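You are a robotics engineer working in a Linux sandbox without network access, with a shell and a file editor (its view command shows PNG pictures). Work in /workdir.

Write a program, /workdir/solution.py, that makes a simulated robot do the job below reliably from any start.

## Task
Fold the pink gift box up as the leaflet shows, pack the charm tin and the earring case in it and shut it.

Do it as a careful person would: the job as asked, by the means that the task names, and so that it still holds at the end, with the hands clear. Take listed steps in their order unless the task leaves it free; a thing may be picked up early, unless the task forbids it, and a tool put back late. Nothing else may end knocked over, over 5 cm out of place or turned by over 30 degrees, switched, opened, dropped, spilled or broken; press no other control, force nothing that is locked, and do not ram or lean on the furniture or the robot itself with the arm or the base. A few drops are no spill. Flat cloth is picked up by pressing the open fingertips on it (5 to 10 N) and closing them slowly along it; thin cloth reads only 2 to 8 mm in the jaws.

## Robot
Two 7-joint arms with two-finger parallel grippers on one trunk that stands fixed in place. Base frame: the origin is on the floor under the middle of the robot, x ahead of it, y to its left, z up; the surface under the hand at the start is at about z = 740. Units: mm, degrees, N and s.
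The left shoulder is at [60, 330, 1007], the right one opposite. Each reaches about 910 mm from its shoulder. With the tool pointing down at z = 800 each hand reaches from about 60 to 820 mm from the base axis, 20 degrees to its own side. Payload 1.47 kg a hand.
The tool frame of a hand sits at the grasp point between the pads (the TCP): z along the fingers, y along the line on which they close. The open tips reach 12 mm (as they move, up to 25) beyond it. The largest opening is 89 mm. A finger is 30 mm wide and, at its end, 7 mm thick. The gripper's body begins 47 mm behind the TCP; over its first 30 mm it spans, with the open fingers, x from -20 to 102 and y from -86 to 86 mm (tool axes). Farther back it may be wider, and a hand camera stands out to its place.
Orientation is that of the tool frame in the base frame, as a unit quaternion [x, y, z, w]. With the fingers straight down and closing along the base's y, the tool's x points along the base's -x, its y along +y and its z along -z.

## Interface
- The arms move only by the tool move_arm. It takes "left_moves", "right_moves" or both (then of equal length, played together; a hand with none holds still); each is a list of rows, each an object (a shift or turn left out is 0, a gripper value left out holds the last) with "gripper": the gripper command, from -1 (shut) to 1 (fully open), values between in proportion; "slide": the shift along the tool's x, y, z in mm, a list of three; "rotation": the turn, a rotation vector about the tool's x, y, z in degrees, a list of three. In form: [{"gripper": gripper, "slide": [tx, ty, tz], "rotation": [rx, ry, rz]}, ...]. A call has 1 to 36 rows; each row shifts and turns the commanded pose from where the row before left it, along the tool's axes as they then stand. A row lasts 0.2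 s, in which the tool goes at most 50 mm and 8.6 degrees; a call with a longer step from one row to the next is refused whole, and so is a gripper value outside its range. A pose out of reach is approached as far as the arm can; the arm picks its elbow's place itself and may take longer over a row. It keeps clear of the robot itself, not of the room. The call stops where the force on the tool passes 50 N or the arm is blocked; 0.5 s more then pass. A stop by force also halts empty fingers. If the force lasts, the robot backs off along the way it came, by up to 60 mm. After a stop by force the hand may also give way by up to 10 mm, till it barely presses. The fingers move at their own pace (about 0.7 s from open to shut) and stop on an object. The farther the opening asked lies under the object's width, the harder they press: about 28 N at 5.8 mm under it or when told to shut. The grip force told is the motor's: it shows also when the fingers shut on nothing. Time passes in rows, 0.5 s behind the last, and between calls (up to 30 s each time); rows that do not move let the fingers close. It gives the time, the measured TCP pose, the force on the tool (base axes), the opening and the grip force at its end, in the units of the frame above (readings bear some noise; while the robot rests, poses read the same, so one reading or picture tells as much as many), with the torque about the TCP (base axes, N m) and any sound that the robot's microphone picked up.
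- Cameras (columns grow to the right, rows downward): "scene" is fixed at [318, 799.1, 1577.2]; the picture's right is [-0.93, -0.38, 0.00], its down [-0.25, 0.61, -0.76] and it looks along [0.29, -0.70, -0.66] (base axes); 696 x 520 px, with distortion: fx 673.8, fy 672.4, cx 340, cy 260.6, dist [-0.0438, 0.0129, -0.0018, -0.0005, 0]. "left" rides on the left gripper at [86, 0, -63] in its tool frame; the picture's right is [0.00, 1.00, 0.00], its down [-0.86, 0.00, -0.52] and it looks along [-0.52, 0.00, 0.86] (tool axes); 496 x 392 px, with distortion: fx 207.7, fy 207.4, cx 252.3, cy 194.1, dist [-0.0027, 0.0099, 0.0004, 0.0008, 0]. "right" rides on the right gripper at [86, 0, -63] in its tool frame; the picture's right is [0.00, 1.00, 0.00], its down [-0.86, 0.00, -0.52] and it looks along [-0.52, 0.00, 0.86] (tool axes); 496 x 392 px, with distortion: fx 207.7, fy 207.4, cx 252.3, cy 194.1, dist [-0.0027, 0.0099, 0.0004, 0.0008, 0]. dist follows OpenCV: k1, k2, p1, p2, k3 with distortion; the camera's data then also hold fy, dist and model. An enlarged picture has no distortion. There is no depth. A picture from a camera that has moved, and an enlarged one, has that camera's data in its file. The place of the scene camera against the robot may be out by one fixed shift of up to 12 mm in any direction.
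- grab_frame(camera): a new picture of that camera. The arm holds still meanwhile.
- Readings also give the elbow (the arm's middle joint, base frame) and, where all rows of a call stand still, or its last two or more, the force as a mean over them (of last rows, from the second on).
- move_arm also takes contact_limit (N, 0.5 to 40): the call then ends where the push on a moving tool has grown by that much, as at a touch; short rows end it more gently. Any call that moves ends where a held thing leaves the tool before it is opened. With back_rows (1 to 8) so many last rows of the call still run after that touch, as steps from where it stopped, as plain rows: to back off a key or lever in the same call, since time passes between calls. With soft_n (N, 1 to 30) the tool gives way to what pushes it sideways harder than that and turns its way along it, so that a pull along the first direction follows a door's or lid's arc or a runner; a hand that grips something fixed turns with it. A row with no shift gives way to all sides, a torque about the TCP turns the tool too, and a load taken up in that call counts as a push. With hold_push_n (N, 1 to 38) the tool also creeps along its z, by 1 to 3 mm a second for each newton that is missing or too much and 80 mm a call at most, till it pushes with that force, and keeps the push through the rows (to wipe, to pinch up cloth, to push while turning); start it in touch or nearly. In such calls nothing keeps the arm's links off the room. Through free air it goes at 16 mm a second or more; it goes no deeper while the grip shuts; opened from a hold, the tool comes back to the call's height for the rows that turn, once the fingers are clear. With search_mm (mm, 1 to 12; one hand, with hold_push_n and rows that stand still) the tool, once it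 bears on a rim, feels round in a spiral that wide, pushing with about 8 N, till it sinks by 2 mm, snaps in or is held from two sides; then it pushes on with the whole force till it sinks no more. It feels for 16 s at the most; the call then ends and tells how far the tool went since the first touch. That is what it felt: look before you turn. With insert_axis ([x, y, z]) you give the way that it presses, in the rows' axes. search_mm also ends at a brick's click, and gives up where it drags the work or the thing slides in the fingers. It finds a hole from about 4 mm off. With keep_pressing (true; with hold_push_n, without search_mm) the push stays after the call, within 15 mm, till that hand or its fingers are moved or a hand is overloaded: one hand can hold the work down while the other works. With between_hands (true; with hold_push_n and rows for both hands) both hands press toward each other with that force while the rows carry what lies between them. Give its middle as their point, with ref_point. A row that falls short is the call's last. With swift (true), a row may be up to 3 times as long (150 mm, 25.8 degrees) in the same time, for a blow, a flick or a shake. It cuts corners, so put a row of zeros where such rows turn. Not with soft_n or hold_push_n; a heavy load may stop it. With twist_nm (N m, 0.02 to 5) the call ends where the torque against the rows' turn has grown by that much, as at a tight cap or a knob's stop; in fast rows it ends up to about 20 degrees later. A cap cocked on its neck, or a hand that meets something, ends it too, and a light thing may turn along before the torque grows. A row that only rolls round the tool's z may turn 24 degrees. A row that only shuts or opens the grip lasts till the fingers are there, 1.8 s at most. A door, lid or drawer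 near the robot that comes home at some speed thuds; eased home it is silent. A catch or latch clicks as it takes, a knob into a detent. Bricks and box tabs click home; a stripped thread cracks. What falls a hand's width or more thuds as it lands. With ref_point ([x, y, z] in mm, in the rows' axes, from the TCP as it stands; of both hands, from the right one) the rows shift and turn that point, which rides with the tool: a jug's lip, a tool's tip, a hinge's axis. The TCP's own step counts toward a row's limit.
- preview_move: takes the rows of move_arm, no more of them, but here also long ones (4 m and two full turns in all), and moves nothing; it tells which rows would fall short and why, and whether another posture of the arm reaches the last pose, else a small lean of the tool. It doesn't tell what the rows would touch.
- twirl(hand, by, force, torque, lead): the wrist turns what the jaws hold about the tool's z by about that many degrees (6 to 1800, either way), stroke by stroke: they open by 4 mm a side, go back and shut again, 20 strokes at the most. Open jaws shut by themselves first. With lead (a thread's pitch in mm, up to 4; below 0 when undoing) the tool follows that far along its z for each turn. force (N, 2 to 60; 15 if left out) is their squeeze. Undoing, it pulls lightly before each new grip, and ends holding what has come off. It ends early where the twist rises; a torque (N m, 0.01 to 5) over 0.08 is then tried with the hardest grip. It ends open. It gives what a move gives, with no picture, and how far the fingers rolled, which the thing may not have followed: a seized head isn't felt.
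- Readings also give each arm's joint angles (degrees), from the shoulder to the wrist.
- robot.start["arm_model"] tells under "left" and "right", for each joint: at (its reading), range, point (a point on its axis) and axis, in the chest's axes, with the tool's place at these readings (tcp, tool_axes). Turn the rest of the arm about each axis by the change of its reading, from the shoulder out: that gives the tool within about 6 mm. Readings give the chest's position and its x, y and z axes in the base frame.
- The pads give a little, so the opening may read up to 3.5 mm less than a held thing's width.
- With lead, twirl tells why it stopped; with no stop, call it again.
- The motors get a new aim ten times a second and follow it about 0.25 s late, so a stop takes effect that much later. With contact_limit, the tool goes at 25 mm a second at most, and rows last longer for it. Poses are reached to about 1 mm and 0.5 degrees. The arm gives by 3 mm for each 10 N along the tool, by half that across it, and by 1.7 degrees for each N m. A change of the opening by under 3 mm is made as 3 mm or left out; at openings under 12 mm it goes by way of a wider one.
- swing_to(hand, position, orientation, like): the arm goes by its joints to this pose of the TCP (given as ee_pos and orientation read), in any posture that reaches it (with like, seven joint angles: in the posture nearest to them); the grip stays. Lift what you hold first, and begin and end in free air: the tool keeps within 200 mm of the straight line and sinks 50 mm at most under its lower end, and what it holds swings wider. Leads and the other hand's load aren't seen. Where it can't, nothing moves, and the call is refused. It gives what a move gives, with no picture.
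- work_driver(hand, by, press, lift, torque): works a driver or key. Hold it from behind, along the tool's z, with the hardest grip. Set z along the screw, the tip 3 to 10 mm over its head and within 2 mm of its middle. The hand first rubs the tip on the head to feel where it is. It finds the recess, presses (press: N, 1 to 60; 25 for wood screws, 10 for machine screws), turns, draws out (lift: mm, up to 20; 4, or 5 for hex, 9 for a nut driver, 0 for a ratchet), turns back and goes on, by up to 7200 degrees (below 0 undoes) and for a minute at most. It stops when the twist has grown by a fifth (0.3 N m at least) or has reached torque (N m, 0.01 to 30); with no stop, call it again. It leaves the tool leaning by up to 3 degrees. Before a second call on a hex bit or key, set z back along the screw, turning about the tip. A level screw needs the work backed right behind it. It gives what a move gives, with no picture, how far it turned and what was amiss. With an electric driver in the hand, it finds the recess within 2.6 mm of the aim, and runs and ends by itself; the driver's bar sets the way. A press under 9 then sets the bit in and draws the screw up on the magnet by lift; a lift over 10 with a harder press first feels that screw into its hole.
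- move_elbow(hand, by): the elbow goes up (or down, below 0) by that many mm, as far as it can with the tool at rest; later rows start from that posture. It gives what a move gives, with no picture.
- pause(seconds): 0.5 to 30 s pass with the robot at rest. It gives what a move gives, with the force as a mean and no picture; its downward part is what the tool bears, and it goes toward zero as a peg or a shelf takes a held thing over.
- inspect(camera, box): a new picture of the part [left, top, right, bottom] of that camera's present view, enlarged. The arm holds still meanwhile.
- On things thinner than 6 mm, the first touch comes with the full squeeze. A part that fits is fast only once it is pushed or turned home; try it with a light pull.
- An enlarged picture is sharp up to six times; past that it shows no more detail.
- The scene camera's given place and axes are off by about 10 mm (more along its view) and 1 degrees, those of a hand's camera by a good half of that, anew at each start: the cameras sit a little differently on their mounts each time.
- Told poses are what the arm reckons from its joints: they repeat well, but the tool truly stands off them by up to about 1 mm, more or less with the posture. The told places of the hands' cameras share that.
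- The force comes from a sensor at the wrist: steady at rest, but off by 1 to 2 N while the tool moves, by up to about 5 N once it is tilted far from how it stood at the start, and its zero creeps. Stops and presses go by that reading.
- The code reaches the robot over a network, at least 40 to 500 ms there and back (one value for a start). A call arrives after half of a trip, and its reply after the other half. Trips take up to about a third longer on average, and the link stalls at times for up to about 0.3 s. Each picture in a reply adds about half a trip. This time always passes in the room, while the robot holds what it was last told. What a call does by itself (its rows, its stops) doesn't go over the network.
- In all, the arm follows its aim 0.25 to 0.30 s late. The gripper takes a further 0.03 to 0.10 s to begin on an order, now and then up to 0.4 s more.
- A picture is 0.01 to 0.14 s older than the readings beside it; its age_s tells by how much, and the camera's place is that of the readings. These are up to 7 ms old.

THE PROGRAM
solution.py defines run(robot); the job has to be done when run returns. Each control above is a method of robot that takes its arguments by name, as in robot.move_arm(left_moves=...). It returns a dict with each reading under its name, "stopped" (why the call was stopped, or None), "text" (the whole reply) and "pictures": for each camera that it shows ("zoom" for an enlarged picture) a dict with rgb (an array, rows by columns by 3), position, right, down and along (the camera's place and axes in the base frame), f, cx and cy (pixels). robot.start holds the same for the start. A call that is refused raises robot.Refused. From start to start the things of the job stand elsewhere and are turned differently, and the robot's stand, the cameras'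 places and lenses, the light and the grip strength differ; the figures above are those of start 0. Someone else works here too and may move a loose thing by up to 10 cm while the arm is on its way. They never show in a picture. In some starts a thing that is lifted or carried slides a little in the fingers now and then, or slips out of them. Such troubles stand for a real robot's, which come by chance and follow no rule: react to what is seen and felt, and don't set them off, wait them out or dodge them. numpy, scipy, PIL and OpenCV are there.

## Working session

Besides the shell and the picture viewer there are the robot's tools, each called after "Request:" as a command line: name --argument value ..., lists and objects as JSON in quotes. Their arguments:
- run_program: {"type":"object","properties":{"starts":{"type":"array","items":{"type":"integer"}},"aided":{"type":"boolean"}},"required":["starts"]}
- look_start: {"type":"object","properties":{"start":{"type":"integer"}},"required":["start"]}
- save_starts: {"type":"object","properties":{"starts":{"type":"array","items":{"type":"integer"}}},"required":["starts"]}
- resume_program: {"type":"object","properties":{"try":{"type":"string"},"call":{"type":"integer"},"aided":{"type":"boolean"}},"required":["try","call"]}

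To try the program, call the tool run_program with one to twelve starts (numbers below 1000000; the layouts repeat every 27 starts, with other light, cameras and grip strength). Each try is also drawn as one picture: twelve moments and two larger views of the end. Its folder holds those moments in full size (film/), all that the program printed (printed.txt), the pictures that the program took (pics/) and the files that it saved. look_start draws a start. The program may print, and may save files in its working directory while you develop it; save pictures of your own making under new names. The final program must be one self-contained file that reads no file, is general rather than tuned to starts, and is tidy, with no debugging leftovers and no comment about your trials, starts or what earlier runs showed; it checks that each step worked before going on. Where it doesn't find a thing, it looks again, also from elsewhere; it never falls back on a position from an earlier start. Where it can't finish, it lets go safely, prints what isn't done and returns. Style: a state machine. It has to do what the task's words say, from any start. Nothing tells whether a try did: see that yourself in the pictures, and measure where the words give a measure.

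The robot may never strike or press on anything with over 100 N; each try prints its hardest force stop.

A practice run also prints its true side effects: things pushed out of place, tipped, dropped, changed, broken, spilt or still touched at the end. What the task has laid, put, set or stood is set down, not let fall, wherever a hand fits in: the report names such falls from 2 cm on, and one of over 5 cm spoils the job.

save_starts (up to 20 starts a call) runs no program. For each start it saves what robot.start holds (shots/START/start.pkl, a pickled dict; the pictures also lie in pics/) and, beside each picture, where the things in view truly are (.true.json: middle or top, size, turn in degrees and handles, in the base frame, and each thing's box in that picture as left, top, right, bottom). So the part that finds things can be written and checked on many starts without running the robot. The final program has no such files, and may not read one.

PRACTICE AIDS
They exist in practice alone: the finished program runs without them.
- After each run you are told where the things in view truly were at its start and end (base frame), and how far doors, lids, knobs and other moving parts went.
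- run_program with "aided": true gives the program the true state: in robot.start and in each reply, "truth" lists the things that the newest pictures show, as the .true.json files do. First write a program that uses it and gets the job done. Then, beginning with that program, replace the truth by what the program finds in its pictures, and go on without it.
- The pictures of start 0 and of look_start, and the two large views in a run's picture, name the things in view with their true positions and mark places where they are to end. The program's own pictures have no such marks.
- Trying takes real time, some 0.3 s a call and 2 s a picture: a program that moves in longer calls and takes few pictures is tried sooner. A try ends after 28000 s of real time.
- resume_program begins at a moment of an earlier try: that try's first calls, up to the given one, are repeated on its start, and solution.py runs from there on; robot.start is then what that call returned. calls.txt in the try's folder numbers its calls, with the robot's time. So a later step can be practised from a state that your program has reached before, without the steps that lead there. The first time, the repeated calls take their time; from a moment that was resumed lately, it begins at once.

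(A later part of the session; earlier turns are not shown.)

```bash
cd /workdir; cat src/e_bench.py src/f_fold.py
```

```text
# ------------------------------------------------------------------------- looking and holding

CAMERA_IN_TOOL = np.array([86.0, 0.0, -63.0])
EASY_REACH = 620.0
TIP_HALF_WIDTH, TIP_THICKNESS, TIP_ROUNDING = 16.0, 6.25, 4.0
OVER_WALLS, OVER_LID = 90.0, 235.0
REST = {hand: Pose(np.array([430.0, 0.0, 1040.0]) + OUTWARD[hand] * 380, downward(X), SHUT) for hand in HANDS}


def camera_pose(hand, eye, camera=X, lean=18):
    """The pose that has the hand's camera at `eye`; it leans and stays back as far as its reach needs."""
    back = unit(level(SHOULDER[hand] - eye))
    for more in range(0, 200, 3):
        axes = downward(camera, -X * lean + back * min(more, 21))
        pose = Pose(eye + back * 3 * max(more - 21, 0) - axes @ CAMERA_IN_TOOL, axes, SHUT)
        if wrist_distance(hand, pose) < EASY_REACH:
            break
    return pose


def on_surface(point, axes):
    """The pose of shut fingers whose lowest corner touches a level surface at `point`."""
    up = np.abs(axes[2])
    sag = up @ [TIP_HALF_WIDTH - TIP_ROUNDING, TIP_THICKNESS, -TIP_ROUNDING] + TIP_ROUNDING
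    return Pose(point + Z * sag - axes[:, 2] * finger_reach(SHUT), axes, SHUT)


def pressing(hand, point):
    """The shift that adds about 1 N to a downward press. The arm also gives away from its shoulder."""
    return 0.3 * unit(level(SHOULDER[hand] - point)) - 0.7 * Z


class Bench:
    """What is known of the things on the table, and the ways to look at them and hold them."""

    def __init__(self, robot):
        self.robot = robot
        self.arms = Arms(robot)
        self.mounts = {camera: np.zeros(6) for camera in HANDS + ('scene',)}
        self.box = None
        self.locked = {}
        self.held = None
        self.headroom = OVER_WALLS

    def view(self, camera):
        return View(camera, self.robot.grab_frame(camera=camera)['pictures'][camera], self.mounts[camera])

    def go(self, hand, pose):
        """Go over everything that stands on the table, and then down to the pose."""
        if self.held and self.held[0] == hand:
            self.held = None
        if np.linalg.norm(self.arms.aim[hand].p - pose.p) > 1 or not np.allclose(self.arms.aim[hand].axes, pose.axes):
            self.arms.travel(hand, pose, self.headroom, down=True)

    def withdraw(self, hand):
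        """Let go of any card, and draw the fingers out along their length."""
        arms = self.arms
        if arms.tip(hand)[2] < TABLE + self.headroom:
            if arms.grips(hand):
                arms.grip(hand, max(60, arms.width(hand) + 10))
            arms.shift(hand, arms.aim[hand].axes[:, 2] * -70, step=15)

    def beside(self, hand, y=30):
        """The pose from which a hand sees the box without being in the other's way."""
        return camera_pose(hand, self.box.place((0, y, 300)) + X * 50 + OUTWARD[hand] * 125)

    def loose_folds(self):
        return [name for name, angle in self.box.folds.items() if abs(angle) > 3 and name not in self.locked]

    def look(self, hand, y=30, read=()):
        """Find the box anew from beside it, and with it the folds named in `read`."""
        def match(box):
            box = read_folds(view, fit([view], box)[0], read)
            return fit([view], box, sorted({*self.loose_folds(), *read}))

        def guesses():
            yield self.box
            yield locate([view], self.box, np.arange(-45, 46, 5))
            for shift in (X, Y, -X, -Y):
                yield self.box.moved(*shift[:2] * 15)

        self.go(hand, self.beside(hand, y))
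        view, best, best_share = self.view(hand), None, 0.6
        for box, share in map(match, guesses()):
            if share > best_share + 0.03:
                best, best_share = box, share
            if best_share > 0.8:
                break
        if not best:
            raise Trouble('the box is not to be seen as it should be')
        self.box = best
        return view

    def press(self, poses, force):
        """Come down on the poses, one for each hand, and press there with `force`."""
        arms = self.arms
        for hand, pose in poses.items():
            self.go(hand, pose._replace(p=pose.p + Z * 65))
        if not arms.move_both({hand: [Pose(pose.p + Z * 5)] + STILL * 2 for hand, pose in poses.items()}, touch=6):
            raise Trouble('a hand met something on its way down')
        unloaded = {hand: arms.force(hand)[2] for hand in poses}
        aims, missing = {hand: pose.p for hand, pose in poses.items()}, dict.fromkeys(poses, force * 0.65)
        for _ in range(5):
            aims = {hand: aim + pressing(hand, aim) * missing[hand] for hand, aim in aims.items()}
            arms.move_both({hand: [Pose(aim)] + STILL * 2 for hand, aim in aims.items()}, step=3)
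            missing = {hand: force - arms.force(hand)[2] + unloaded[hand] for hand in poses}
            if max(missing.values()) < 0.12 * force:
                return
        raise Trouble('nothing bears the hand where the card should be')

    def hold(self, hand, point, camera, lean, force=25, y=30):
        """Hold the box down at a point with one hand and look at it with the other."""
        if self.held != (hand, point):
            self.go(OTHER[hand], self.beside(OTHER[hand], y))
            self.press({hand: on_surface(self.box.place(point), self.box.axes @ downward(camera, lean))}, force)
            pressed = self.box.place(point)
            self.look(OTHER[hand], y)
            if np.linalg.norm(self.box.place(point) - pressed) > 12:
                raise Trouble('the box has been moved')
            self.held = hand, point

    def hold_flat(self, hand, y=0):
        """Hold the middle strip of the blank from the hand's own side."""
        side = SIDE[hand]
        self.hold(hand, (side * 35, y, CARD), X * side, (side * 15, 0), y=max(y - 40, 30))


# ----------------------------------------------------------------------------------- folding

FRONT, BACK = -1, 1
ELBOW_BACK = [0, -45, 78, 153, 38, 35, 135]


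def outer_face(folds, lengths):
    """The end of a chain of panels hinged to the base, on its outer face, and that face's normal.

    Like all sections here it is given as (distance from the base's middle, height)."""
    point, heading = np.array([HALF_DEPTH, CARD / 2]), 0
    for fold, length in zip(folds, lengths):
        heading += fold
        point = point + length * cos_sin(heading)
    normal = cos_sin(heading - 90)
    return point + normal * CARD / 2, normal


def finger_axes(lean):
    """In a section, for a hand that leans outward: the way to the inner finger's back, and up it."""
    return np.array([cos_sin(180 - lean), cos_sin(90 - lean)])


def pad_under(point, lean, up):
    """Where the inner pad's tip is when `point` lies on that finger's back, `up` from its tip."""
    return point - (13.3, up) @ finger_axes(lean)


def pad_against(point, normal, lean):
    """Where the inner pad's tip is when that finger's foremost corner pushes on a face."""
    corners = np.array([(0, 0), (TIP_THICKNESS, 0), (13.3, 8.5)]) @ finger_axes(lean)
    height = corners @ normal
    weights = np.exp((height.min() - height) / 1.5)
    touch = weights @ corners / weights.sum()
    return point - touch - normal * (height.min() - touch @ normal)


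class Folder(Bench):
    """The hand movements that fold the card. It springs back by half, so each fold is overbent."""

    def lift_edge(self, hand, hinge, outward, length):
        """Press a fingertip against the edge of a panel that lies flat and raise it by friction."""
        arms, box = self.arms, self.box
        along = np.cross(outward, Z)
        axes = downward(along * np.sign((box.axes @ along)[0]))

        def at(angle, radius, height):
            c, s = cos_sin(angle)
            return box.pose(hinge + outward * (radius * c + TIP_THICKNESS) + Z * (radius * s + height), axes)

        self.go(hand, at(0, length + 5, 30))
        arms.move(hand, [at(0, length + 5, 6)] + STILL * 2, step=12)
        unloaded = arms.force(hand)
        for height in np.arange(-1.5, -7, -1.5):
            arms.move(hand, [at(0, length + 5, height)] + STILL * 2, step=4)
            if (arms.force(hand) - unloaded)[2] > 1:
                break
        for radius in (length - 7, length - 8.5, length - 10):
            push = [at(0, part, height) for part in np.linspace(length + 5, radius, 4)] + STILL * 2
            arc = [at(angle, radius, height + 1) for angle in (1, 3, 6, *range(10, 61, 5))]
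            arms.move(hand, push + arc + STILL * 2, step=8)
            raised = (arms.force(hand) - unloaded) @ box.axes @ outward > 2.5
            arms.move(hand, [at(60, length + 12, 0)])
            if raised:
                return
            arms.move(hand, [at(20, length + 14, 0), at(0, length + 10, 4)])
        raise Trouble("a panel's edge would not lift")

    def sweep(self, hand, hinge, outward, length, top, back):
        """Push a raised panel over to `top` degrees with the fingers' narrow side and ease it back."""
        def at(angle, gap=0):
            c, s = cos_sin(angle)
            if angle <= 90:
                reach, height = length * c + CARD / 2 * s + 3 + gap, length * s - CARD / 2 * c - 8
            else:
                reach, height = (length - 8) * c + (CARD / 2 + 3) * s, (length - 8) * s - (CARD / 2 + 3) * c
            tip = hinge + outward * (reach + TIP_HALF_WIDTH - TIP_ROUNDING) + Z * (max(height + CARD / 2, 6) - 4)
            return self.box.pose(tip, downward(outward))

        start = at(15, 8)
        self.arms.move(hand, [start._replace(p=start.p + Z * height) for height in (40, 20, 6, 0)]
                       + [at(15, 4), at(15), at(18), at(21), at(25)]
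                       + [at(angle) for angle in np.linspace(30, top, int((top - 30) / 7) + 1)] + STILL)
        self.arms.move(hand, [at(angle) for angle in np.linspace(top, back, 6)] + [at(back, 8)])

    def sweep_ear(self, hand, end, top):
        """Push an ear round its upright hinge to `top` degrees, ease it back, and leave it."""
        side = SIDE[hand]

        def at(angle, gap=0, radius=42):
            c, s = cos_sin(angle)
            along, normal = np.array([-side * s, end * c, 0]), np.array([side * c, end * s, 0])
            corner = np.array([side * TIP_HALF_WIDTH * np.clip(4 * c, -1, 1), end * 10 * np.clip(4 * s, 0, 1), 0])
            hinge = np.array([side * (HALF_WIDTH + 2), end * EAR_HINGE, 14])
            return self.box.pose(hinge + along * radius + normal * (CARD / 2 + gap) + corner, downward(X * side))

        self.go(hand, at(0, 42))
        self.arms.move(hand, [at(0, 28), at(0, 14)] + [at(angle) for angle in np.linspace(0, top, 20)] + STILL)
        self.arms.move(hand, [at(angle) for angle in np.linspace(top, 125, 5)])

    def stand_sides(self):
        """Push both sides upright at once; folding the ears leaves them leaning outward."""
        def at(hand, x):
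            return self.box.pose((SIDE[hand] * x, 0, 28), downward(X * SIDE[hand]))

        for hand in HANDS:
            self.go(hand, at(hand, 145))
        upright = HALF_WIDTH + CARD / 2 + TIP_HALF_WIDTH
        self.arms.move_both({hand: [at(hand, upright)] + STILL + [at(hand, 135)] for hand in HANDS}, step=15)

    def astride(self, end, x, pad, lean, opening=SHUT):
        """The pose of a hand that leans over the front or back wall, its inner pad's tip at `pad`."""
        if opening is None:  # the outer finger stays on the wall
            opening = (HALF_DEPTH + 1.5 - pad[0]) / cos_sin(lean)[0]
        reach, height = pad - finger_axes(lean)[0] * opening / 2
        return self.box.pose((x, end * reach, height), downward(X, (0, end * lean)), opening)

    def on_inner_wall(self, folds, reach, opening=SHUT, lean=25, x=15):
        """The pose with the inner finger on the inner wall, `reach` from its hinge."""
        pad = pad_against(*outer_face(folds, (WALL, WALL_TOP, reach)), lean)
        return self.astride(FRONT, x, pad, lean, opening)

    def reach_front_end(self):
        """Bring the right hand over the front end, close to the trunk, with its wrist off its limit."""
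        self.arms.swing(RIGHT, self.astride(FRONT, 15, np.array([175, 150]), 25), ELBOW_BACK)

    def crease_front_wall(self):
        """Reach under the front end, which overhangs the table, and push it up and ease it back."""
        def under(angle, up, gap=(0, 0)):
            edge, _ = outer_face((angle, angle / 12, angle / 12), (WALL, WALL_TOP, INNER_WALL))
            return self.astride(FRONT, 15, pad_under(edge, 25, up) + gap, 25)

        self.go(RIGHT, under(0, 27, (25, 40)))
        if not self.arms.move(RIGHT, [under(0, 33, (25, 0)), under(0, 33)], touch=8):
            raise Trouble('the front end does not overhang the table')
        self.arms.move(RIGHT, [under(angle, 27 - angle / 11) for angle in range(0, 56, 5)]
                       + [self.on_inner_wall((angle, 5, 5), 35) for angle in range(60, 91, 5)] + STILL)
        self.arms.move(RIGHT, [self.on_inner_wall((angle, 0, 0), 35) for angle in range(80, 29, -10)])

    def bear_on_back_ears(self):
        """Press the back ears down with the open left hand: that holds the box with its sides upright."""
        def at(height, opening):
            return self.box.pose((0, EAR_HINGE, height), downward(Y, (0, 12)), opening)

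        self.go(LEFT, at(OVER_WALLS, WIDE))
        steps = (59, WIDE), (56, 85), (53, 81), (50, 78), (45, 75), (39, 75), (34, 75), (29, 75)
        self.arms.move(LEFT, [at(64, WIDE)] + [at(*step) for step in steps for _ in range(3)] + STILL * 2, step=10)

    def bend_wall_top(self):
        """Stand the front wall up and bend its top over the ears.

        The finger first slides toward the hinge, so that its friction holds the box down. It then
        works at the inner wall's very end, where the tabs won't dig into the base."""
        arms, on_wall = self.arms, self.on_inner_wall
        arms.move(RIGHT, [on_wall((wall, 4, 4), min(46, 60 - wall / 5)) for wall in (35, 45, 55, 65, 75, 83, 90)] + STILL
                  + [on_wall((90, top, 8), 41 - top / 4.6) for top in (8, 18, 30, 40, 52)] + STILL
                  + [on_wall((90, 35, 6), 30), on_wall((90, 20, 3), 31)]
                  + [on_wall((90, 20, 3), 31 + 15 * part, 4 + 54 * part, x=15 + 30 * part) for part in np.linspace(0, 1, 6)]
                  + STILL * 2)
        steps = (35, 6, 47), (48, 8, 46), (58, 10, 45), (65, 14, 45), (70, 20, 45)
        arms.move(RIGHT, [on_wall((90, top, inner), reach, 58, x=TAB) for top, inner, reach in steps] + STILL * 2)

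    def raise_curled_wall(self):
        """Straddle a front end that has sprung back curled, and stand it up with the outer finger."""
        def at(reach, height, lean=25):
            return self.astride(FRONT, TAB, (reach, height) + finger_axes(lean)[0] * 80, lean, 80)

        self.go(RIGHT, at(135, 90))
        self.arms.move(RIGHT, [at(135, 20), at(105, 22), at(85, 28), at(HALF_DEPTH + 2, 36)] + STILL
                       + [at(HALF_DEPTH + 2, 38, 32), self.on_inner_wall((90, 70, 20), 45, 58, x=TAB)] + STILL * 2,
                       step=6, turn=3)

    def pinch_inner_wall(self):
        """Roll the inner wall down into the box, and pinch it against the front wall."""
        arms, on_wall = self.arms, self.on_inner_wall
        steps = (25, 45, 18), (40, 45, 12), (55, 45.5, 5), (66, 46.5, 0), (74, 48.5, 0)
        arms.move(RIGHT, [on_wall((90, 80, inner), reach, None, lean, TAB) for inner, reach, lean in steps for _ in range(4)]
                  + STILL * 2)
        for height, lean in ((8, 0), (7, -3), (10, 6), (7, -3), (10, 8)):
            arms.move(RIGHT, [self.pinching(gap, height, lean) for gap in (26, 20, 15, 10)] + STILL * 5)
            if arms.width(RIGHT) < 14:
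                break
        arms.move(RIGHT, [self.pinching(9.4, 9)] + STILL * 2)
        if not 7.5 < arms.width(RIGHT) < 12:
            raise Trouble('the inner wall is not against the front wall')

    def pinching(self, gap, height, lean=0):
        return self.astride(FRONT, TAB, np.array([HALF_DEPTH + 1.5 - gap, height]), lean, gap)._replace(opening=SHUT)

    def press_tabs_home(self):
        """Press on the wall top with the left hand, and end the pinch, until both tabs have clicked."""
        arms, before = self.arms, self.arms.clicks
        over = on_surface(self.box.place((-50, -63, 60)), self.box.axes @ downward(Y, (-20, 6)))
        arms.move(LEFT, [Pose(arms.aim[LEFT].p + Z * 60)])
        self.go(LEFT, over)
        unloaded = arms.force(LEFT)[2]
        for _ in range(14):
            arms.shift(LEFT, pressing(LEFT, over.p) * 4)
            load = arms.force(LEFT)[2] - unloaded
            if load > 26 and arms.width(RIGHT) < 13:
                arms.grip(RIGHT, 16)
            if arms.clicks - before >= 2 or load > 34:
                break
        arms.grip(RIGHT, 60)
        arms.move(LEFT, [over])
        return arms.clicks - before

    def hold_front_wall(self, y):
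        c, s = cos_sin(25)
        self.hold(RIGHT, (0, -HALF_DEPTH - 6 * c, 48.4 - 6 * s), -Y, (0, -25), force=22, y=y)

    def carry_by_front_wall(self, goal):
        def at(box, height, opening):
            return box.pose((25, -63.2, height), downward(X), 9)._replace(opening=opening)

        self.go(RIGHT, at(self.box, 70, 35))
        if not self.arms.move(RIGHT, [at(self.box, 25, 35)], touch=6):
            raise Trouble('the fingers missed the front wall')
        self.arms.grip(RIGHT, SHUT)
        if self.arms.width(RIGHT) < 5:
            raise Trouble('the fingers missed the front wall')
        self.arms.move(RIGHT, [at(goal, 26, SHUT)] + STILL, step=15, turn=5)
        self.box = goal
        self.arms.grip(RIGHT, 35)

    def lift_lid_by_flap(self):
        """Pinch the tuck flap and lift the lid by it, so that a finger can get under the lid."""
        def at(wall, lid, flap, opening=SHUT, reach=18):
            point, normal = outer_face((wall, lid, flap), (WALL, LID, reach))
            y, z = point - normal * CARD / 2
            return self.box.pose((0, y, z), downward(X, (0, 90 - wall - lid - flap)), opening)

        arms, flap = self.arms, self.box.folds['flap'] + 6
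        self.go(LEFT, at(0, 0, flap, 40, 90))
        arms.move(LEFT, [at(0, 0, flap, 40), at(0, 0, flap, 20), at(0, 0, flap)] + STILL * 3, step=20)
        steps = (4, 2, 2), (10, 4, 4), (18, 6, 6), (28, 8, 8), (38, 8, 9), (50, 10, 10), (50, 10, 10), (38, 6, 9), (28, 4, 8)
        arms.move(LEFT, [at(wall, lid, flap - less) for wall, lid, less in steps] + [at(20, 2, flap - 7)] + STILL)
        arms.move(LEFT, [at(20, 2, flap - 7, 40)] * 3 + [at(20, 2, flap - 7, 40, 75)])

    def on_lid(self, wall, lid, reach, opening=SHUT, lean=42, gap=0):
        point, normal = outer_face((wall, lid), (WALL, reach))
        return self.astride(BACK, 0, pad_against(point + normal * gap, normal, lean), lean, opening)

    def crease_back_wall(self):
        """Get a finger under the lid's end, push the back wall upright, and ease it back."""
        def under(wall, lid, up, gap=(0, 0)):
            edge, _ = outer_face((wall, lid), (WALL, LID))
            return self.astride(BACK, 0, pad_under(edge, 42, up) + gap, 42)

        arms = self.arms
        arms.move(LEFT, [Pose(arms.aim[LEFT].p + self.box.axes @ Y * 90), under(12, 0, 26, (50, 60)),
                         under(12, 0, 26, (25, 0)), under(12, 0, 26)])
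        arms.move(LEFT, [under(*step) for step in ((16, 2, 26), (22, 4, 25), (30, 6, 24), (38, 7, 22))] + STILL
                  + [self.on_lid(wall, 10, 108) for wall in (44, 52, 60, 68, 76, 84, 90)] + STILL)
        arms.move(LEFT, [self.on_lid(wall, 0, 108) for wall in range(85, 39, -9)] + [self.on_lid(40, 0, 108, gap=25)])

    def narrow_side_against(self, point, normal):
        """The pose of the right hand, in front of the box, with its narrow side touching a face."""
        inward, up = finger_axes(25) * (-1, 1)
        y, z = point + TIP_ROUNDING * (normal - up) - (TIP_HALF_WIDTH - TIP_ROUNDING) * inward
        return self.box.pose((0, y, z), downward(-Y, (0, -25)))

    def lower_lid(self):
        """Stand the back wall up with the left hand, and bend the lid down from astride that wall."""
        wall = min(self.box.lid_rise(), 35)
        self.go(LEFT, self.on_lid(wall - 8, 0, 108, gap=25))
        self.arms.move(LEFT, [self.on_lid(angle, 8, 108) for angle in np.linspace(wall - 12, 90, 9)] + STILL
                       + [self.on_lid(90, *step) for step in ((17, 100), (22, 88), (28, 76), (36, 66), (45, 58))] + STILL)
        self.arms.move(LEFT, [self.on_lid(90, 45, 58, opening) for opening in np.linspace(4, 64, 10)] + STILL * 3
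                       + [self.on_lid(90, 52, 58, 70), self.on_lid(90, 58, 58, 73), self.on_lid(90, 58, 58, None)]
                       + STILL * 2)

    def tuck_flap(self):
        """Bend the flap in behind the front wall with the right hand while the left shuts the lid."""
        def on_flap(lid, flap, reach, gap=0):
            point, normal = outer_face((90, lid, flap), (WALL, LID, reach))
            return self.narrow_side_against(point + normal * gap, normal)

        def in_front(y, z):
            return self.narrow_side_against(np.array([y, z]), np.array([-1, 0]))

        def on_lid(lid, lean=42):
            return self.on_lid(90, lid, 58, None, lean)

        arms, self.held = self.arms, None
        arms.move(RIGHT, [in_front(-68, 56), in_front(-68, 64), in_front(-92, 70), in_front(-96, 105),
                          on_flap(57, 57, 30, 14)] + STILL, step=12)
        steps = (57, 57, 30), (60, 70, 30), (62, 85, 30), (64, 98, 28), (66, 110, 26)
        arms.move_both({LEFT: [on_lid(lid) for lid in (59, 62, 64, 66, 68)] + STILL,
                        RIGHT: [on_flap(*step) for step in steps] + STILL})
        arms.move_both({LEFT: [on_lid(72, 38), on_lid(77, 34)] + STILL,
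                        RIGHT: [on_flap(70, 110, 22), on_flap(75, 107, 17)] + STILL})
        arms.move(RIGHT, [in_front(-70, 68), in_front(-85, 75)])
        arms.move(LEFT, [on_lid(*step) for step in ((82, 28), (87, 22), (90, 18)) for _ in range(4)])
        away = self.box.axes @ Y
        arms.move(LEFT, [Pose(arms.aim[LEFT].p + away * 4 + Z * 10), Pose(arms.aim[LEFT].p + away * 6 + Z * 60)])
```

```bash
cd /workdir; cat src/g_carry.py src/h_job.py
```

```text
# ---------------------------------------------------------------------------------- carrying

GRIP_HEIGHT = 4.0


class Carrier(Folder):
    """Finding, taking and setting down the tin and the case."""

    def __init__(self, robot):
        super().__init__(robot)
        self.seen = {}
        self.in_hand = dict.fromkeys(HANDS)

    def note_items(self, views):
        """Keep the newest clear sighting of each item."""
        for view in views:
            for item in (TIN, CASE):
                seen = find_item(view, item)
                if seen and seen.misfit < 10:
                    self.seen[item] = seen

    def floor_at(self, point):
        base = np.abs(self.box.local(point)[:2]) < (HALF_WIDTH, HALF_DEPTH)
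        return CARD if base.all() else 0

    def search(self, item):
        """Look for an item from over its last place, and then from over all parts of the table."""
        spots = [np.array([x, y, TABLE]) for x in (560, 700) for y in (-380, -130, 130, 380)]
        if item in self.seen:
            last = self.seen.pop(item).p
            spots = [last] + sorted(spots, key=lambda spot: np.linalg.norm(spot - last))
        for spot in spots:
            hand = LEFT if spot[1] > self.box.y else RIGHT
            self.go(OTHER[hand], REST[OTHER[hand]])
            self.go(hand, camera_pose(hand, level(spot) + (40, 0, TABLE + 340)))
            seen = find_item(self.view(hand), item, self.floor_at(spot))
            if seen:
                self.seen[item] = seen
                return
        raise Trouble(f'the {item.name} is not to be seen')

    @staticmethod
    def grasp(hand, item, seen):
        """The pose that takes an item across its width; the hand leans back as far as its reach needs."""
        camera = unit(level(seen.p - SHOULDER[hand]))
        if item.length > item.width:
            length = turn_z(seen.heading) @ X
            camera = length * np.sign(length @ camera)
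        for lean in range(0, 26, 5):
            height = GRIP_HEIGHT + finger_reach(item.width) + lean / 10
            pose = Pose(seen.p + Z * height, downward(camera, -camera * lean), item.width + 22)
            if wrist_distance(hand, pose) < FULL_REACH:
                break
        return pose

    def take(self, hand, item):
        """Take an item with upright fingers; one that lies too far for that is first brought nearer."""
        self.pick_up(hand, item)
        if self.arms.aim[hand].axes[2, 2] > -0.999:
            place = self.seen[item].p
            self.move_over(hand, SHOULDER[hand] + unit(level(place - SHOULDER[hand])) * (FULL_REACH - 30))
            self.pick_up(hand, item)

    def move_over(self, hand, point):
        """Carry the held item low over the table to a point, and set it down there."""
        self.carry_to(hand, self.arms.aim[hand].p, 14)
        self.carry_to(hand, point, 14)
        self.set_down(hand)

    def pick_up(self, hand, item):
        arms = self.arms
        for _ in range(4):
            expected = self.seen[item]
            grasp = self.grasp(hand, item, expected)
            self.go(hand, grasp._replace(p=grasp.p + Z * 55))
            seen = find_item(self.view(hand), item, self.floor_at(expected.p))
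            if not seen:
                self.search(item)
                continue
            self.seen[item] = seen
            if np.linalg.norm(seen.p - expected.p) < 12 and seen.misfit < 10:
                break
        else:
            raise Trouble(f'the {item.name} is not where it was seen')
        grasp = self.grasp(hand, item, seen)
        arms.move(hand, [grasp._replace(p=grasp.p + Z * 30)] + STILL)
        if not arms.move(hand, [grasp], touch=6):
            raise Trouble(f'a finger came down on the {item.name}')
        arms.grip(hand, SHUT)
        self.in_hand[hand] = item
        self.check_grip(hand)

    def check_grip(self, hand):
        item = self.in_hand[hand]
        if abs(self.arms.width(hand) - item.width + 1) > 5:
            raise Trouble(f'the {item.name} is not in the fingers')

    def carry(self, hand, path, **options):
        self.arms.move(hand, path + STILL, carrying=True, **options)
        self.check_grip(hand)

    def carry_to(self, hand, point, height, axes=None):
        """Bring the held item over a point, with its foot `height` over the table."""
        lift = GRIP_HEIGHT + finger_reach(self.in_hand[hand].width)
        self.carry(hand, [Pose(level(point) + Z * (TABLE + height + lift), axes)], step=25, turn=6)

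    def offset_in_hand(self, hand):
        tool = self.arms.pose(hand)
        return tool.axes[:, 0] * find_in_hand(self.view(hand), self.in_hand[hand], tool)

    def lower(self, hand):
        """Lower the held item until something bears it. False if that isn't the table or the base."""
        arms, over = self.arms, self.arms.aim[hand].p
        lowest = level(over) + Z * (TABLE + self.floor_at(over) + finger_reach(self.in_hand[hand].width) + 0.5)
        if over[2] < lowest[2] + 14 or arms.move(hand, [Pose(lowest + Z * 14)], touch=4, carrying=True):
            arms.move(hand, [Pose(lowest)], step=2, touch=3, carrying=True)
        return arms.pose(hand).p[2] - lowest[2] < 16

    def release(self, hand):
        arms, item = self.arms, self.in_hand[hand]
        arms.grip(hand, max(item.width, arms.width(hand)) + 10)
        self.forget_load(hand)
        arms.move(hand, [Pose(arms.aim[hand].p + Z * 70), Pose(opening=item.width + 22)] + STILL, step=20)

    def forget_load(self, hand):
        """Note that the hand's item now lies about where the hand is."""
        p, axes, _ = self.arms.pose(hand)
        self.seen[self.in_hand[hand]] = Sighting(level(p) + Z * (TABLE + self.floor_at(p)), bearing(axes[:, 0]), np.inf)
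        self.in_hand[hand] = None

    def set_down(self, hand):
        borne = self.lower(hand)
        self.check_grip(hand)
        if not borne:
            raise Trouble(f'the {self.in_hand[hand].name} came down on something')
        self.release(hand)

    def let_go(self):
        """Set down what is still held, leave the box alone, and bring both hands to rest."""
        self.held = None
        for hand in HANDS:
            if self.in_hand[hand] and self.arms.grips(hand):
                self.lower(hand)
                self.release(hand)
            elif self.in_hand[hand]:
                self.forget_load(hand)
        for hand in sorted(HANDS, key=lambda hand: self.arms.force(hand)[2]):
            self.withdraw(hand)
        for hand in HANDS:
            self.arms.travel(hand, self.arms.aim[hand], self.headroom + 60)
            try:
                self.arms.swing(hand, REST[hand])
            except self.robot.Refused:
                self.go(hand, REST[hand])
            self.arms.grip(hand, SHUT)


# ----------------------------------------------------------------------------------- the job

DRAG_MIDDLE, DRAG_GAIN = np.array([0.0, 30.0, CARD]), 1.15
CLEARANCE = 100.0
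PLACES = {TIN: (LEFT, np.array([38.0, 3.0, CARD])), CASE: (RIGHT, np.array([-31.0, 3.0, CARD]))}
DOUBLE_WALL = {'front wall': 89.5, 'wall top': 90.5, 'inner wall': 89, 'left front ear': 90, 'right front ear': 90}
MOST_TRIES = 4
Step = namedtuple('Step', 'words folds', defaults=((),))
STEPS = {
    'survey': Step('finding the blank'),
    'clear_space': Step('making room'),
    'place_blank': Step('placing the blank'),
    'fold_sides': Step('folding the sides', ('left side', 'right side')),
    'fold_ears': Step('folding the ears', [name for name in PANELS if name.endswith(('side', 'ear'))]),
    'roll_front_wall': Step('locking the front wall', ('left side', 'right side', 'front wall', 'wall top', 'inner wall')),
    'fold_wings': Step("folding the lid's wings", ('left wing', 'right wing')),
    'turn_box': Step('turning the box'),
    'fold_flap': Step('folding the flap', ('flap',)),
    'raise_back_wall': Step('raising the back wall', ('back wall', 'lid')),
    'pack_tin': Step('packing the charm tin'),
    'pack_case': Step('packing the earring case'),
    'shut_lid': Step('shutting the lid', ('back wall', 'lid', 'flap'))}


def between(start, goal, shift, turn):
    """The box after a part of its shift and of its turn from `start` to `goal`."""
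    yaw = start.yaw + wrap(goal.yaw - start.yaw) * turn
    middle = start.place(DRAG_MIDDLE) * (1 - shift) + goal.place(DRAG_MIDDLE) * shift
    x, y, _ = middle - turn_z(yaw) @ DRAG_MIDDLE
    return Box(x, y, wrap(yaw), start.folds)


def next_drag(start, goal):
    """The parts of the way to `goal` that one drag covers."""
    way = np.linalg.norm(goal.place(DRAG_MIDDLE) - start.place(DRAG_MIDDLE))
    return min(DRAG_GAIN, 120 / max(way, 1)), min(DRAG_GAIN, 60 / max(abs(wrap(goal.yaw - start.yaw)), 1))


def clearance(point, boxes):
    outlines = (panel.outline.astype(np.float32) for panel in PANELS.values())
    hull = cv2.convexHull(np.concatenate(list(outlines)))
    return min(-cv2.pointPolygonTest(hull, tuple(box.local(point)[:2]), True) for box in boxes)


class Job(Carrier):
    """The state machine. Each state does a step, checks it, and returns the next state."""

    def __init__(self, robot):
        super().__init__(robot)
        self.folding_place = self.packing_place = None
        self.drags = 0

    def survey(self):
        """Find the blank, the table's edge and the items, and fit the hand cameras on the blank."""
        for hand in HANDS:
            self.arms.swing(hand, REST[hand])
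        views = [self.view(camera) for camera in HANDS + ('scene',)]
        self.box = locate(views, Box(550, 0, 0), np.arange(0, 360, 5))
        views.pop()
        for hand in HANDS:
            out, middle = OUTWARD[hand], self.box.place((0, 45, 320))
            middle = middle + out * max(0, -80 - middle @ out)
            for offset, camera, lean in ((X * 50 + out * 70, X, 18), (out * 130, out, 0), (out * -60, -out, 0)):
                self.go(hand, camera_pose(hand, middle + offset, camera, lean))
                views.append(self.view(hand))
            self.go(hand, REST[hand])
        self.box = locate(views[2:], self.box, np.arange(0, 360, 4))
        self.box, share = fit(views, self.box, mounts=self.mounts, reaches=(14, 10, 5, 3, 2))
        if share < 0.8:
            raise Trouble('the flat blank is not to be seen')
        self.note_items(views)
        edge = table_edge(views)
        self.folding_place = Box(np.clip(edge + 115, 440, max(505, edge + 85)), 0, -90)
        self.packing_place = Box(max(505, edge + 95), -20, 0)
        return self.clear_space

    def space_needed(self):
        """Places that the blank and the box will pass through."""
        boxes = [self.box]
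        for _ in range(5):
            start = boxes[-1]
            shift, turn = np.minimum(next_drag(start, self.folding_place), 1)
            boxes += [between(start, self.folding_place, shift * part, turn * part) for part in (0.25, 0.5, 0.75, 1)]
        return boxes + [between(self.folding_place, self.packing_place, part, part) for part in np.linspace(0, 1, 7)]

    def clear_space(self):
        """Set aside an item that lies where the blank or the hands will go."""
        needed = self.space_needed()
        for item in PLACES:
            if item not in self.seen:
                self.search(item)
        for item, other in ((TIN, CASE), (CASE, TIN)):
            if clearance(self.seen[item].p, needed) > CLEARANCE:
                continue
            hand = LEFT if self.seen[item].p[1] > self.seen[other].p[1] else RIGHT
            spots = [np.array([x, y * OUTWARD[hand][1], TABLE]) for x in range(int(self.packing_place.x), 730, 15)
                     for y in range(200, 441, 15)]
            spots = [spot for spot in spots if np.linalg.norm(spot - self.seen[other].p) > 120]
            spot = max(spots, key=lambda spot: 10 * min(clearance(spot, needed), CLEARANCE + 15)
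                       - np.linalg.norm(spot - self.seen[item].p))
            if clearance(spot, needed) < clearance(self.seen[item].p, needed) + 10:
                continue
            self.take(hand, item)
            self.move_over(hand, spot)
            self.go(hand, REST[hand])
        return self.place_blank

    def place_blank(self):
        """Drag the blank with two fingertips until its front end overhangs the table's edge."""
        hand = LEFT if self.box.y > 0 else RIGHT
        self.go(OTHER[hand], self.beside(OTHER[hand]))
        self.note_items([self.look(hand)])
        start, goal = self.box, self.folding_place
        if start.is_near(goal, 10, 4):
            return self.fold_sides
        self.drags += 1
        if self.drags > 12:
            raise Trouble('the blank does not follow the fingers')
        if self.drags < 8 and min(clearance(seen.p, self.space_needed()) for seen in self.seen.values()) < 45:
            return self.clear_space
        span, spread = (48, 15) if self.loose_folds() else (90, 0)
        shift, turn = next_drag(start, goal)
        way = [between(start, goal, shift * part, turn * part) for part in np.linspace(0, 1, 5)]
        paths = {}
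        for hand in HANDS:
            outward = OUTWARD[hand] @ way[2].axes
            paths[hand] = []
            for box in way:
                point = box.place(DRAG_MIDDLE + outward * span)
                back = level(SHOULDER[hand] - point)
                lean = unit(back) * np.clip((np.linalg.norm(back) - 600) / 4.7, 0, 28) + box.axes @ outward * spread
                paths[hand].append(on_surface(point, downward(box.axes @ outward, lean)))
        self.press({hand: path[0] for hand, path in paths.items()}, 10)
        self.arms.move_both({hand: [pose._replace(p=pose.p + self.arms.aim[hand].p - path[0].p) for pose in path[1:]]
                             + STILL for hand, path in paths.items()}, step=5.5)
        self.arms.move_both({hand: [Pose(self.arms.aim[hand].p + Z * 40)] for hand in HANDS}, step=15)
        self.box = between(start, goal, shift / DRAG_GAIN, turn / DRAG_GAIN)
        return self.place_blank

    def fold_up(self, hand, name, middle, length, top, rest):
        """Raise a panel that the other hand holds, and check that it stays near `rest` degrees."""
        panel = PANELS[name]
        hinge = panel.hinge + middle
        if self.box.folds[name] < 20:
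            self.lift_edge(hand, hinge, panel.outward, length)
        self.sweep(hand, hinge, panel.outward, length, top, rest - 15)
        self.box = self.box.folded({name: rest})
        self.look(hand, max(hinge[1] - 40, 30), [name])
        if self.box.folds[name] < rest - 15:
            raise Trouble(f'the {name} is not up')

    def is_astray(self):
        return not self.box.is_near(self.folding_place, 25, 10)

    def fold_sides(self):
        if self.is_astray():
            return self.place_blank
        for hand in (RIGHT, LEFT):
            if self.box.folds[hand + ' side'] < 50:
                self.hold_flat(OTHER[hand])
                self.fold_up(hand, hand + ' side', 0 * Y, 51, 136, 69)
        return self.fold_ears

    def fold_ears(self):
        if self.is_astray():
            return self.place_blank
        for hand in (LEFT, RIGHT):
            ears = {FRONT: hand + ' front ear', BACK: hand + ' back ear'}
            due = {end: name for end, name in ears.items() if self.box.folds[name] < 60}
            if not due:
                continue
            self.hold_flat(OTHER[hand])
            for end in due:
                self.sweep_ear(hand, end, 160 if end == FRONT else 179)
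            self.box = self.box.folded({hand + ' side': 55, **{name: 85 + 6 * end for end, name in due.items()}})
            self.look(hand, read=[hand + ' side', *due.values()])
            if min(self.box.folds[name] for name in due.values()) < 60:
                raise Trouble(f'a {hand} ear is not folded in')
        self.stand_sides()
        self.box = self.box.folded({hand + ' side': 69 for hand in HANDS})
        self.go(LEFT, self.beside(LEFT))
        self.look(RIGHT)
        return self.roll_front_wall

    def roll_front_wall(self):
        if self.is_astray():
            return self.place_blank
        self.hold(LEFT, (-48, 20, CARD), -X, (-15, 0), force=20)
        wall, curl = self.box.folds['front wall'], self.box.folds['wall top'] + self.box.folds['inner wall']
        self.reach_front_end()
        if curl < 55:
            self.crease_front_wall()
            self.box = self.box.folded({'front wall': 45})
            self.bear_on_back_ears()
            self.bend_wall_top()
        else:
            self.bear_on_back_ears()
            self.raise_curled_wall()
        self.box = self.box.folded({'front wall': 45, 'wall top': 45, 'inner wall': 45})
        self.pinch_inner_wall()
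        stood_before = wall > 80 and curl > 160
        if self.press_tabs_home() < 2 and not stood_before:
            raise Trouble('the tabs have not clicked into their slots')
        self.box = self.box.folded({**DOUBLE_WALL, 'left side': 90, 'right side': 90})
        self.go(LEFT, self.beside(LEFT))
        self.look(RIGHT)
        self.box, self.locked = self.box.folded(DOUBLE_WALL), DOUBLE_WALL
        return self.fold_wings

    def fold_wings(self):
        for hand in (RIGHT, LEFT):
            if self.box.folds[hand + ' wing'] < 75:
                self.hold_flat(OTHER[hand], 190)
                self.fold_up(hand, hand + ' wing', WING_MIDDLE * Y, 42.6, 176, 90)
        return self.turn_box

    def turn_box(self):
        """Turn the box side-on, where one hand reaches its front and the other its lid."""
        self.go(LEFT, REST[LEFT])
        self.look(RIGHT)
        if not self.box.is_near(self.packing_place, 15, 6):
            self.carry_by_front_wall(self.packing_place.folded(self.box.folds))
            self.look(RIGHT)
        if not self.box.is_near(self.packing_place, 15, 6):
            raise Trouble('the box has not followed the hand')
        return self.fold_flap

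    def fold_flap(self):
        """The flap is overbent only a little: its spring against the front wall keeps the lid shut."""
        if self.box.folds['flap'] < 45:
            self.hold(RIGHT, (0, 165, CARD), X, (0, -18), y=200)
            self.fold_up(LEFT, 'flap', 0 * X, 43.4, 120, 60)
        return self.raise_back_wall

    def raise_back_wall(self):
        if self.box.lid_rise() < 22:
            self.hold_front_wall(90)
            self.headroom = OVER_LID
            self.lift_lid_by_flap()
            self.crease_back_wall()
            self.box = self.box.folded({'back wall': 35, 'lid': 6})
            self.look(LEFT, 60, ['back wall', 'lid'])
        if self.box.lid_rise() < 22:
            raise Trouble('the back wall is not up')
        return self.pack_tin

    def is_packed(self, item):
        seen = self.seen[item]
        return (np.abs(self.box.local(seen.p)[:2] - (0, 3)) < (48, 24)).all() and seen.misfit < 12

    def pack(self, item):
        """Carry an item low over the table to the box, and over the wall to its place."""
        hand, place = PLACES[item]
        if self.is_packed(item):
            return
        self.go(OTHER[hand], REST[OTHER[hand]])
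        self.take(hand, item)
        start, axes = self.seen[item].p, self.box.axes @ downward(X)
        gate = self.box.place((165, 0, 0) if hand == LEFT else (place[0], -140, 0))
        if not self.floor_at(start):
            self.carry_to(hand, start, 14)
            if hand == LEFT:
                self.carry_to(hand, (gate[0], start[1]), 14, axes)
            self.carry_to(hand, gate, 14, axes)
        self.carry_to(hand, self.arms.aim[hand].p, 66)
        self.carry_to(hand, self.box.place(place) - self.offset_in_hand(hand), 66, axes)
        self.set_down(hand)
        seen = find_item(self.view(hand), item, CARD)
        self.look(hand)
        if seen:
            self.seen[item] = seen
        else:
            self.search(item)
        if not self.is_packed(item):
            raise Trouble(f'the {item.name} does not lie in the box')

    def pack_tin(self):
        self.pack(TIN)
        return self.pack_case

    def pack_case(self):
        self.pack(CASE)
        return self.shut_lid

    def is_shut(self):
        return self.box.folds['back wall'] > 78 and self.box.folds['back wall'] + self.box.folds['lid'] > 174

    def shut_lid(self):
        if not self.is_shut():
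            self.hold_front_wall(20)
            self.lower_lid()
            self.tuck_flap()
            self.box = self.box.folded({'back wall': 88, 'lid': 93, 'flap': 87})
            self.go(RIGHT, REST[RIGHT])
            self.look(LEFT, 0, ['back wall', 'lid'])
        if not self.is_shut():
            raise Trouble('the lid has not stayed shut')
        self.go(LEFT, REST[LEFT])
        return None

    def recover(self, step):
        """Let go, and find out how the box stands and where any item that was lost lies."""
        lost = [item for item in self.in_hand.values() if item]
        self.let_go()
        if self.folding_place:
            for hand in HANDS:
                try:
                    self.look(hand, read=[name for name in step.folds if name not in self.locked])
                    break
                except Trouble:
                    self.go(hand, REST[hand])
        for item in lost:
            self.search(item)

    def run(self, state):
        """Step through the states; one that meets trouble is tried again from a safe pose."""
        troubles, upset = Counter(), False
        while state and troubles[state] < MOST_TRIES:
            step = STEPS[state.__name__]
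            try:
                if upset:
                    self.recover(step)
                state, upset = state(), False
            except (Trouble, self.robot.Refused) as trouble:
                print(f'Trouble in {step.words}: {trouble}')
                troubles[state] += 1
                upset = True
        if state:
            self.give_up(step)

    def give_up(self, step):
        steps = list(STEPS.values())
        print('Not done:', '; '.join(later.words for later in steps[steps.index(step):]))
        try:
            self.let_go()
        except (Trouble, self.robot.Refused) as trouble:
            print('The hands may not be clear:', trouble)


def run(robot):
    job = Job(robot)
    job.run(job.survey)
```

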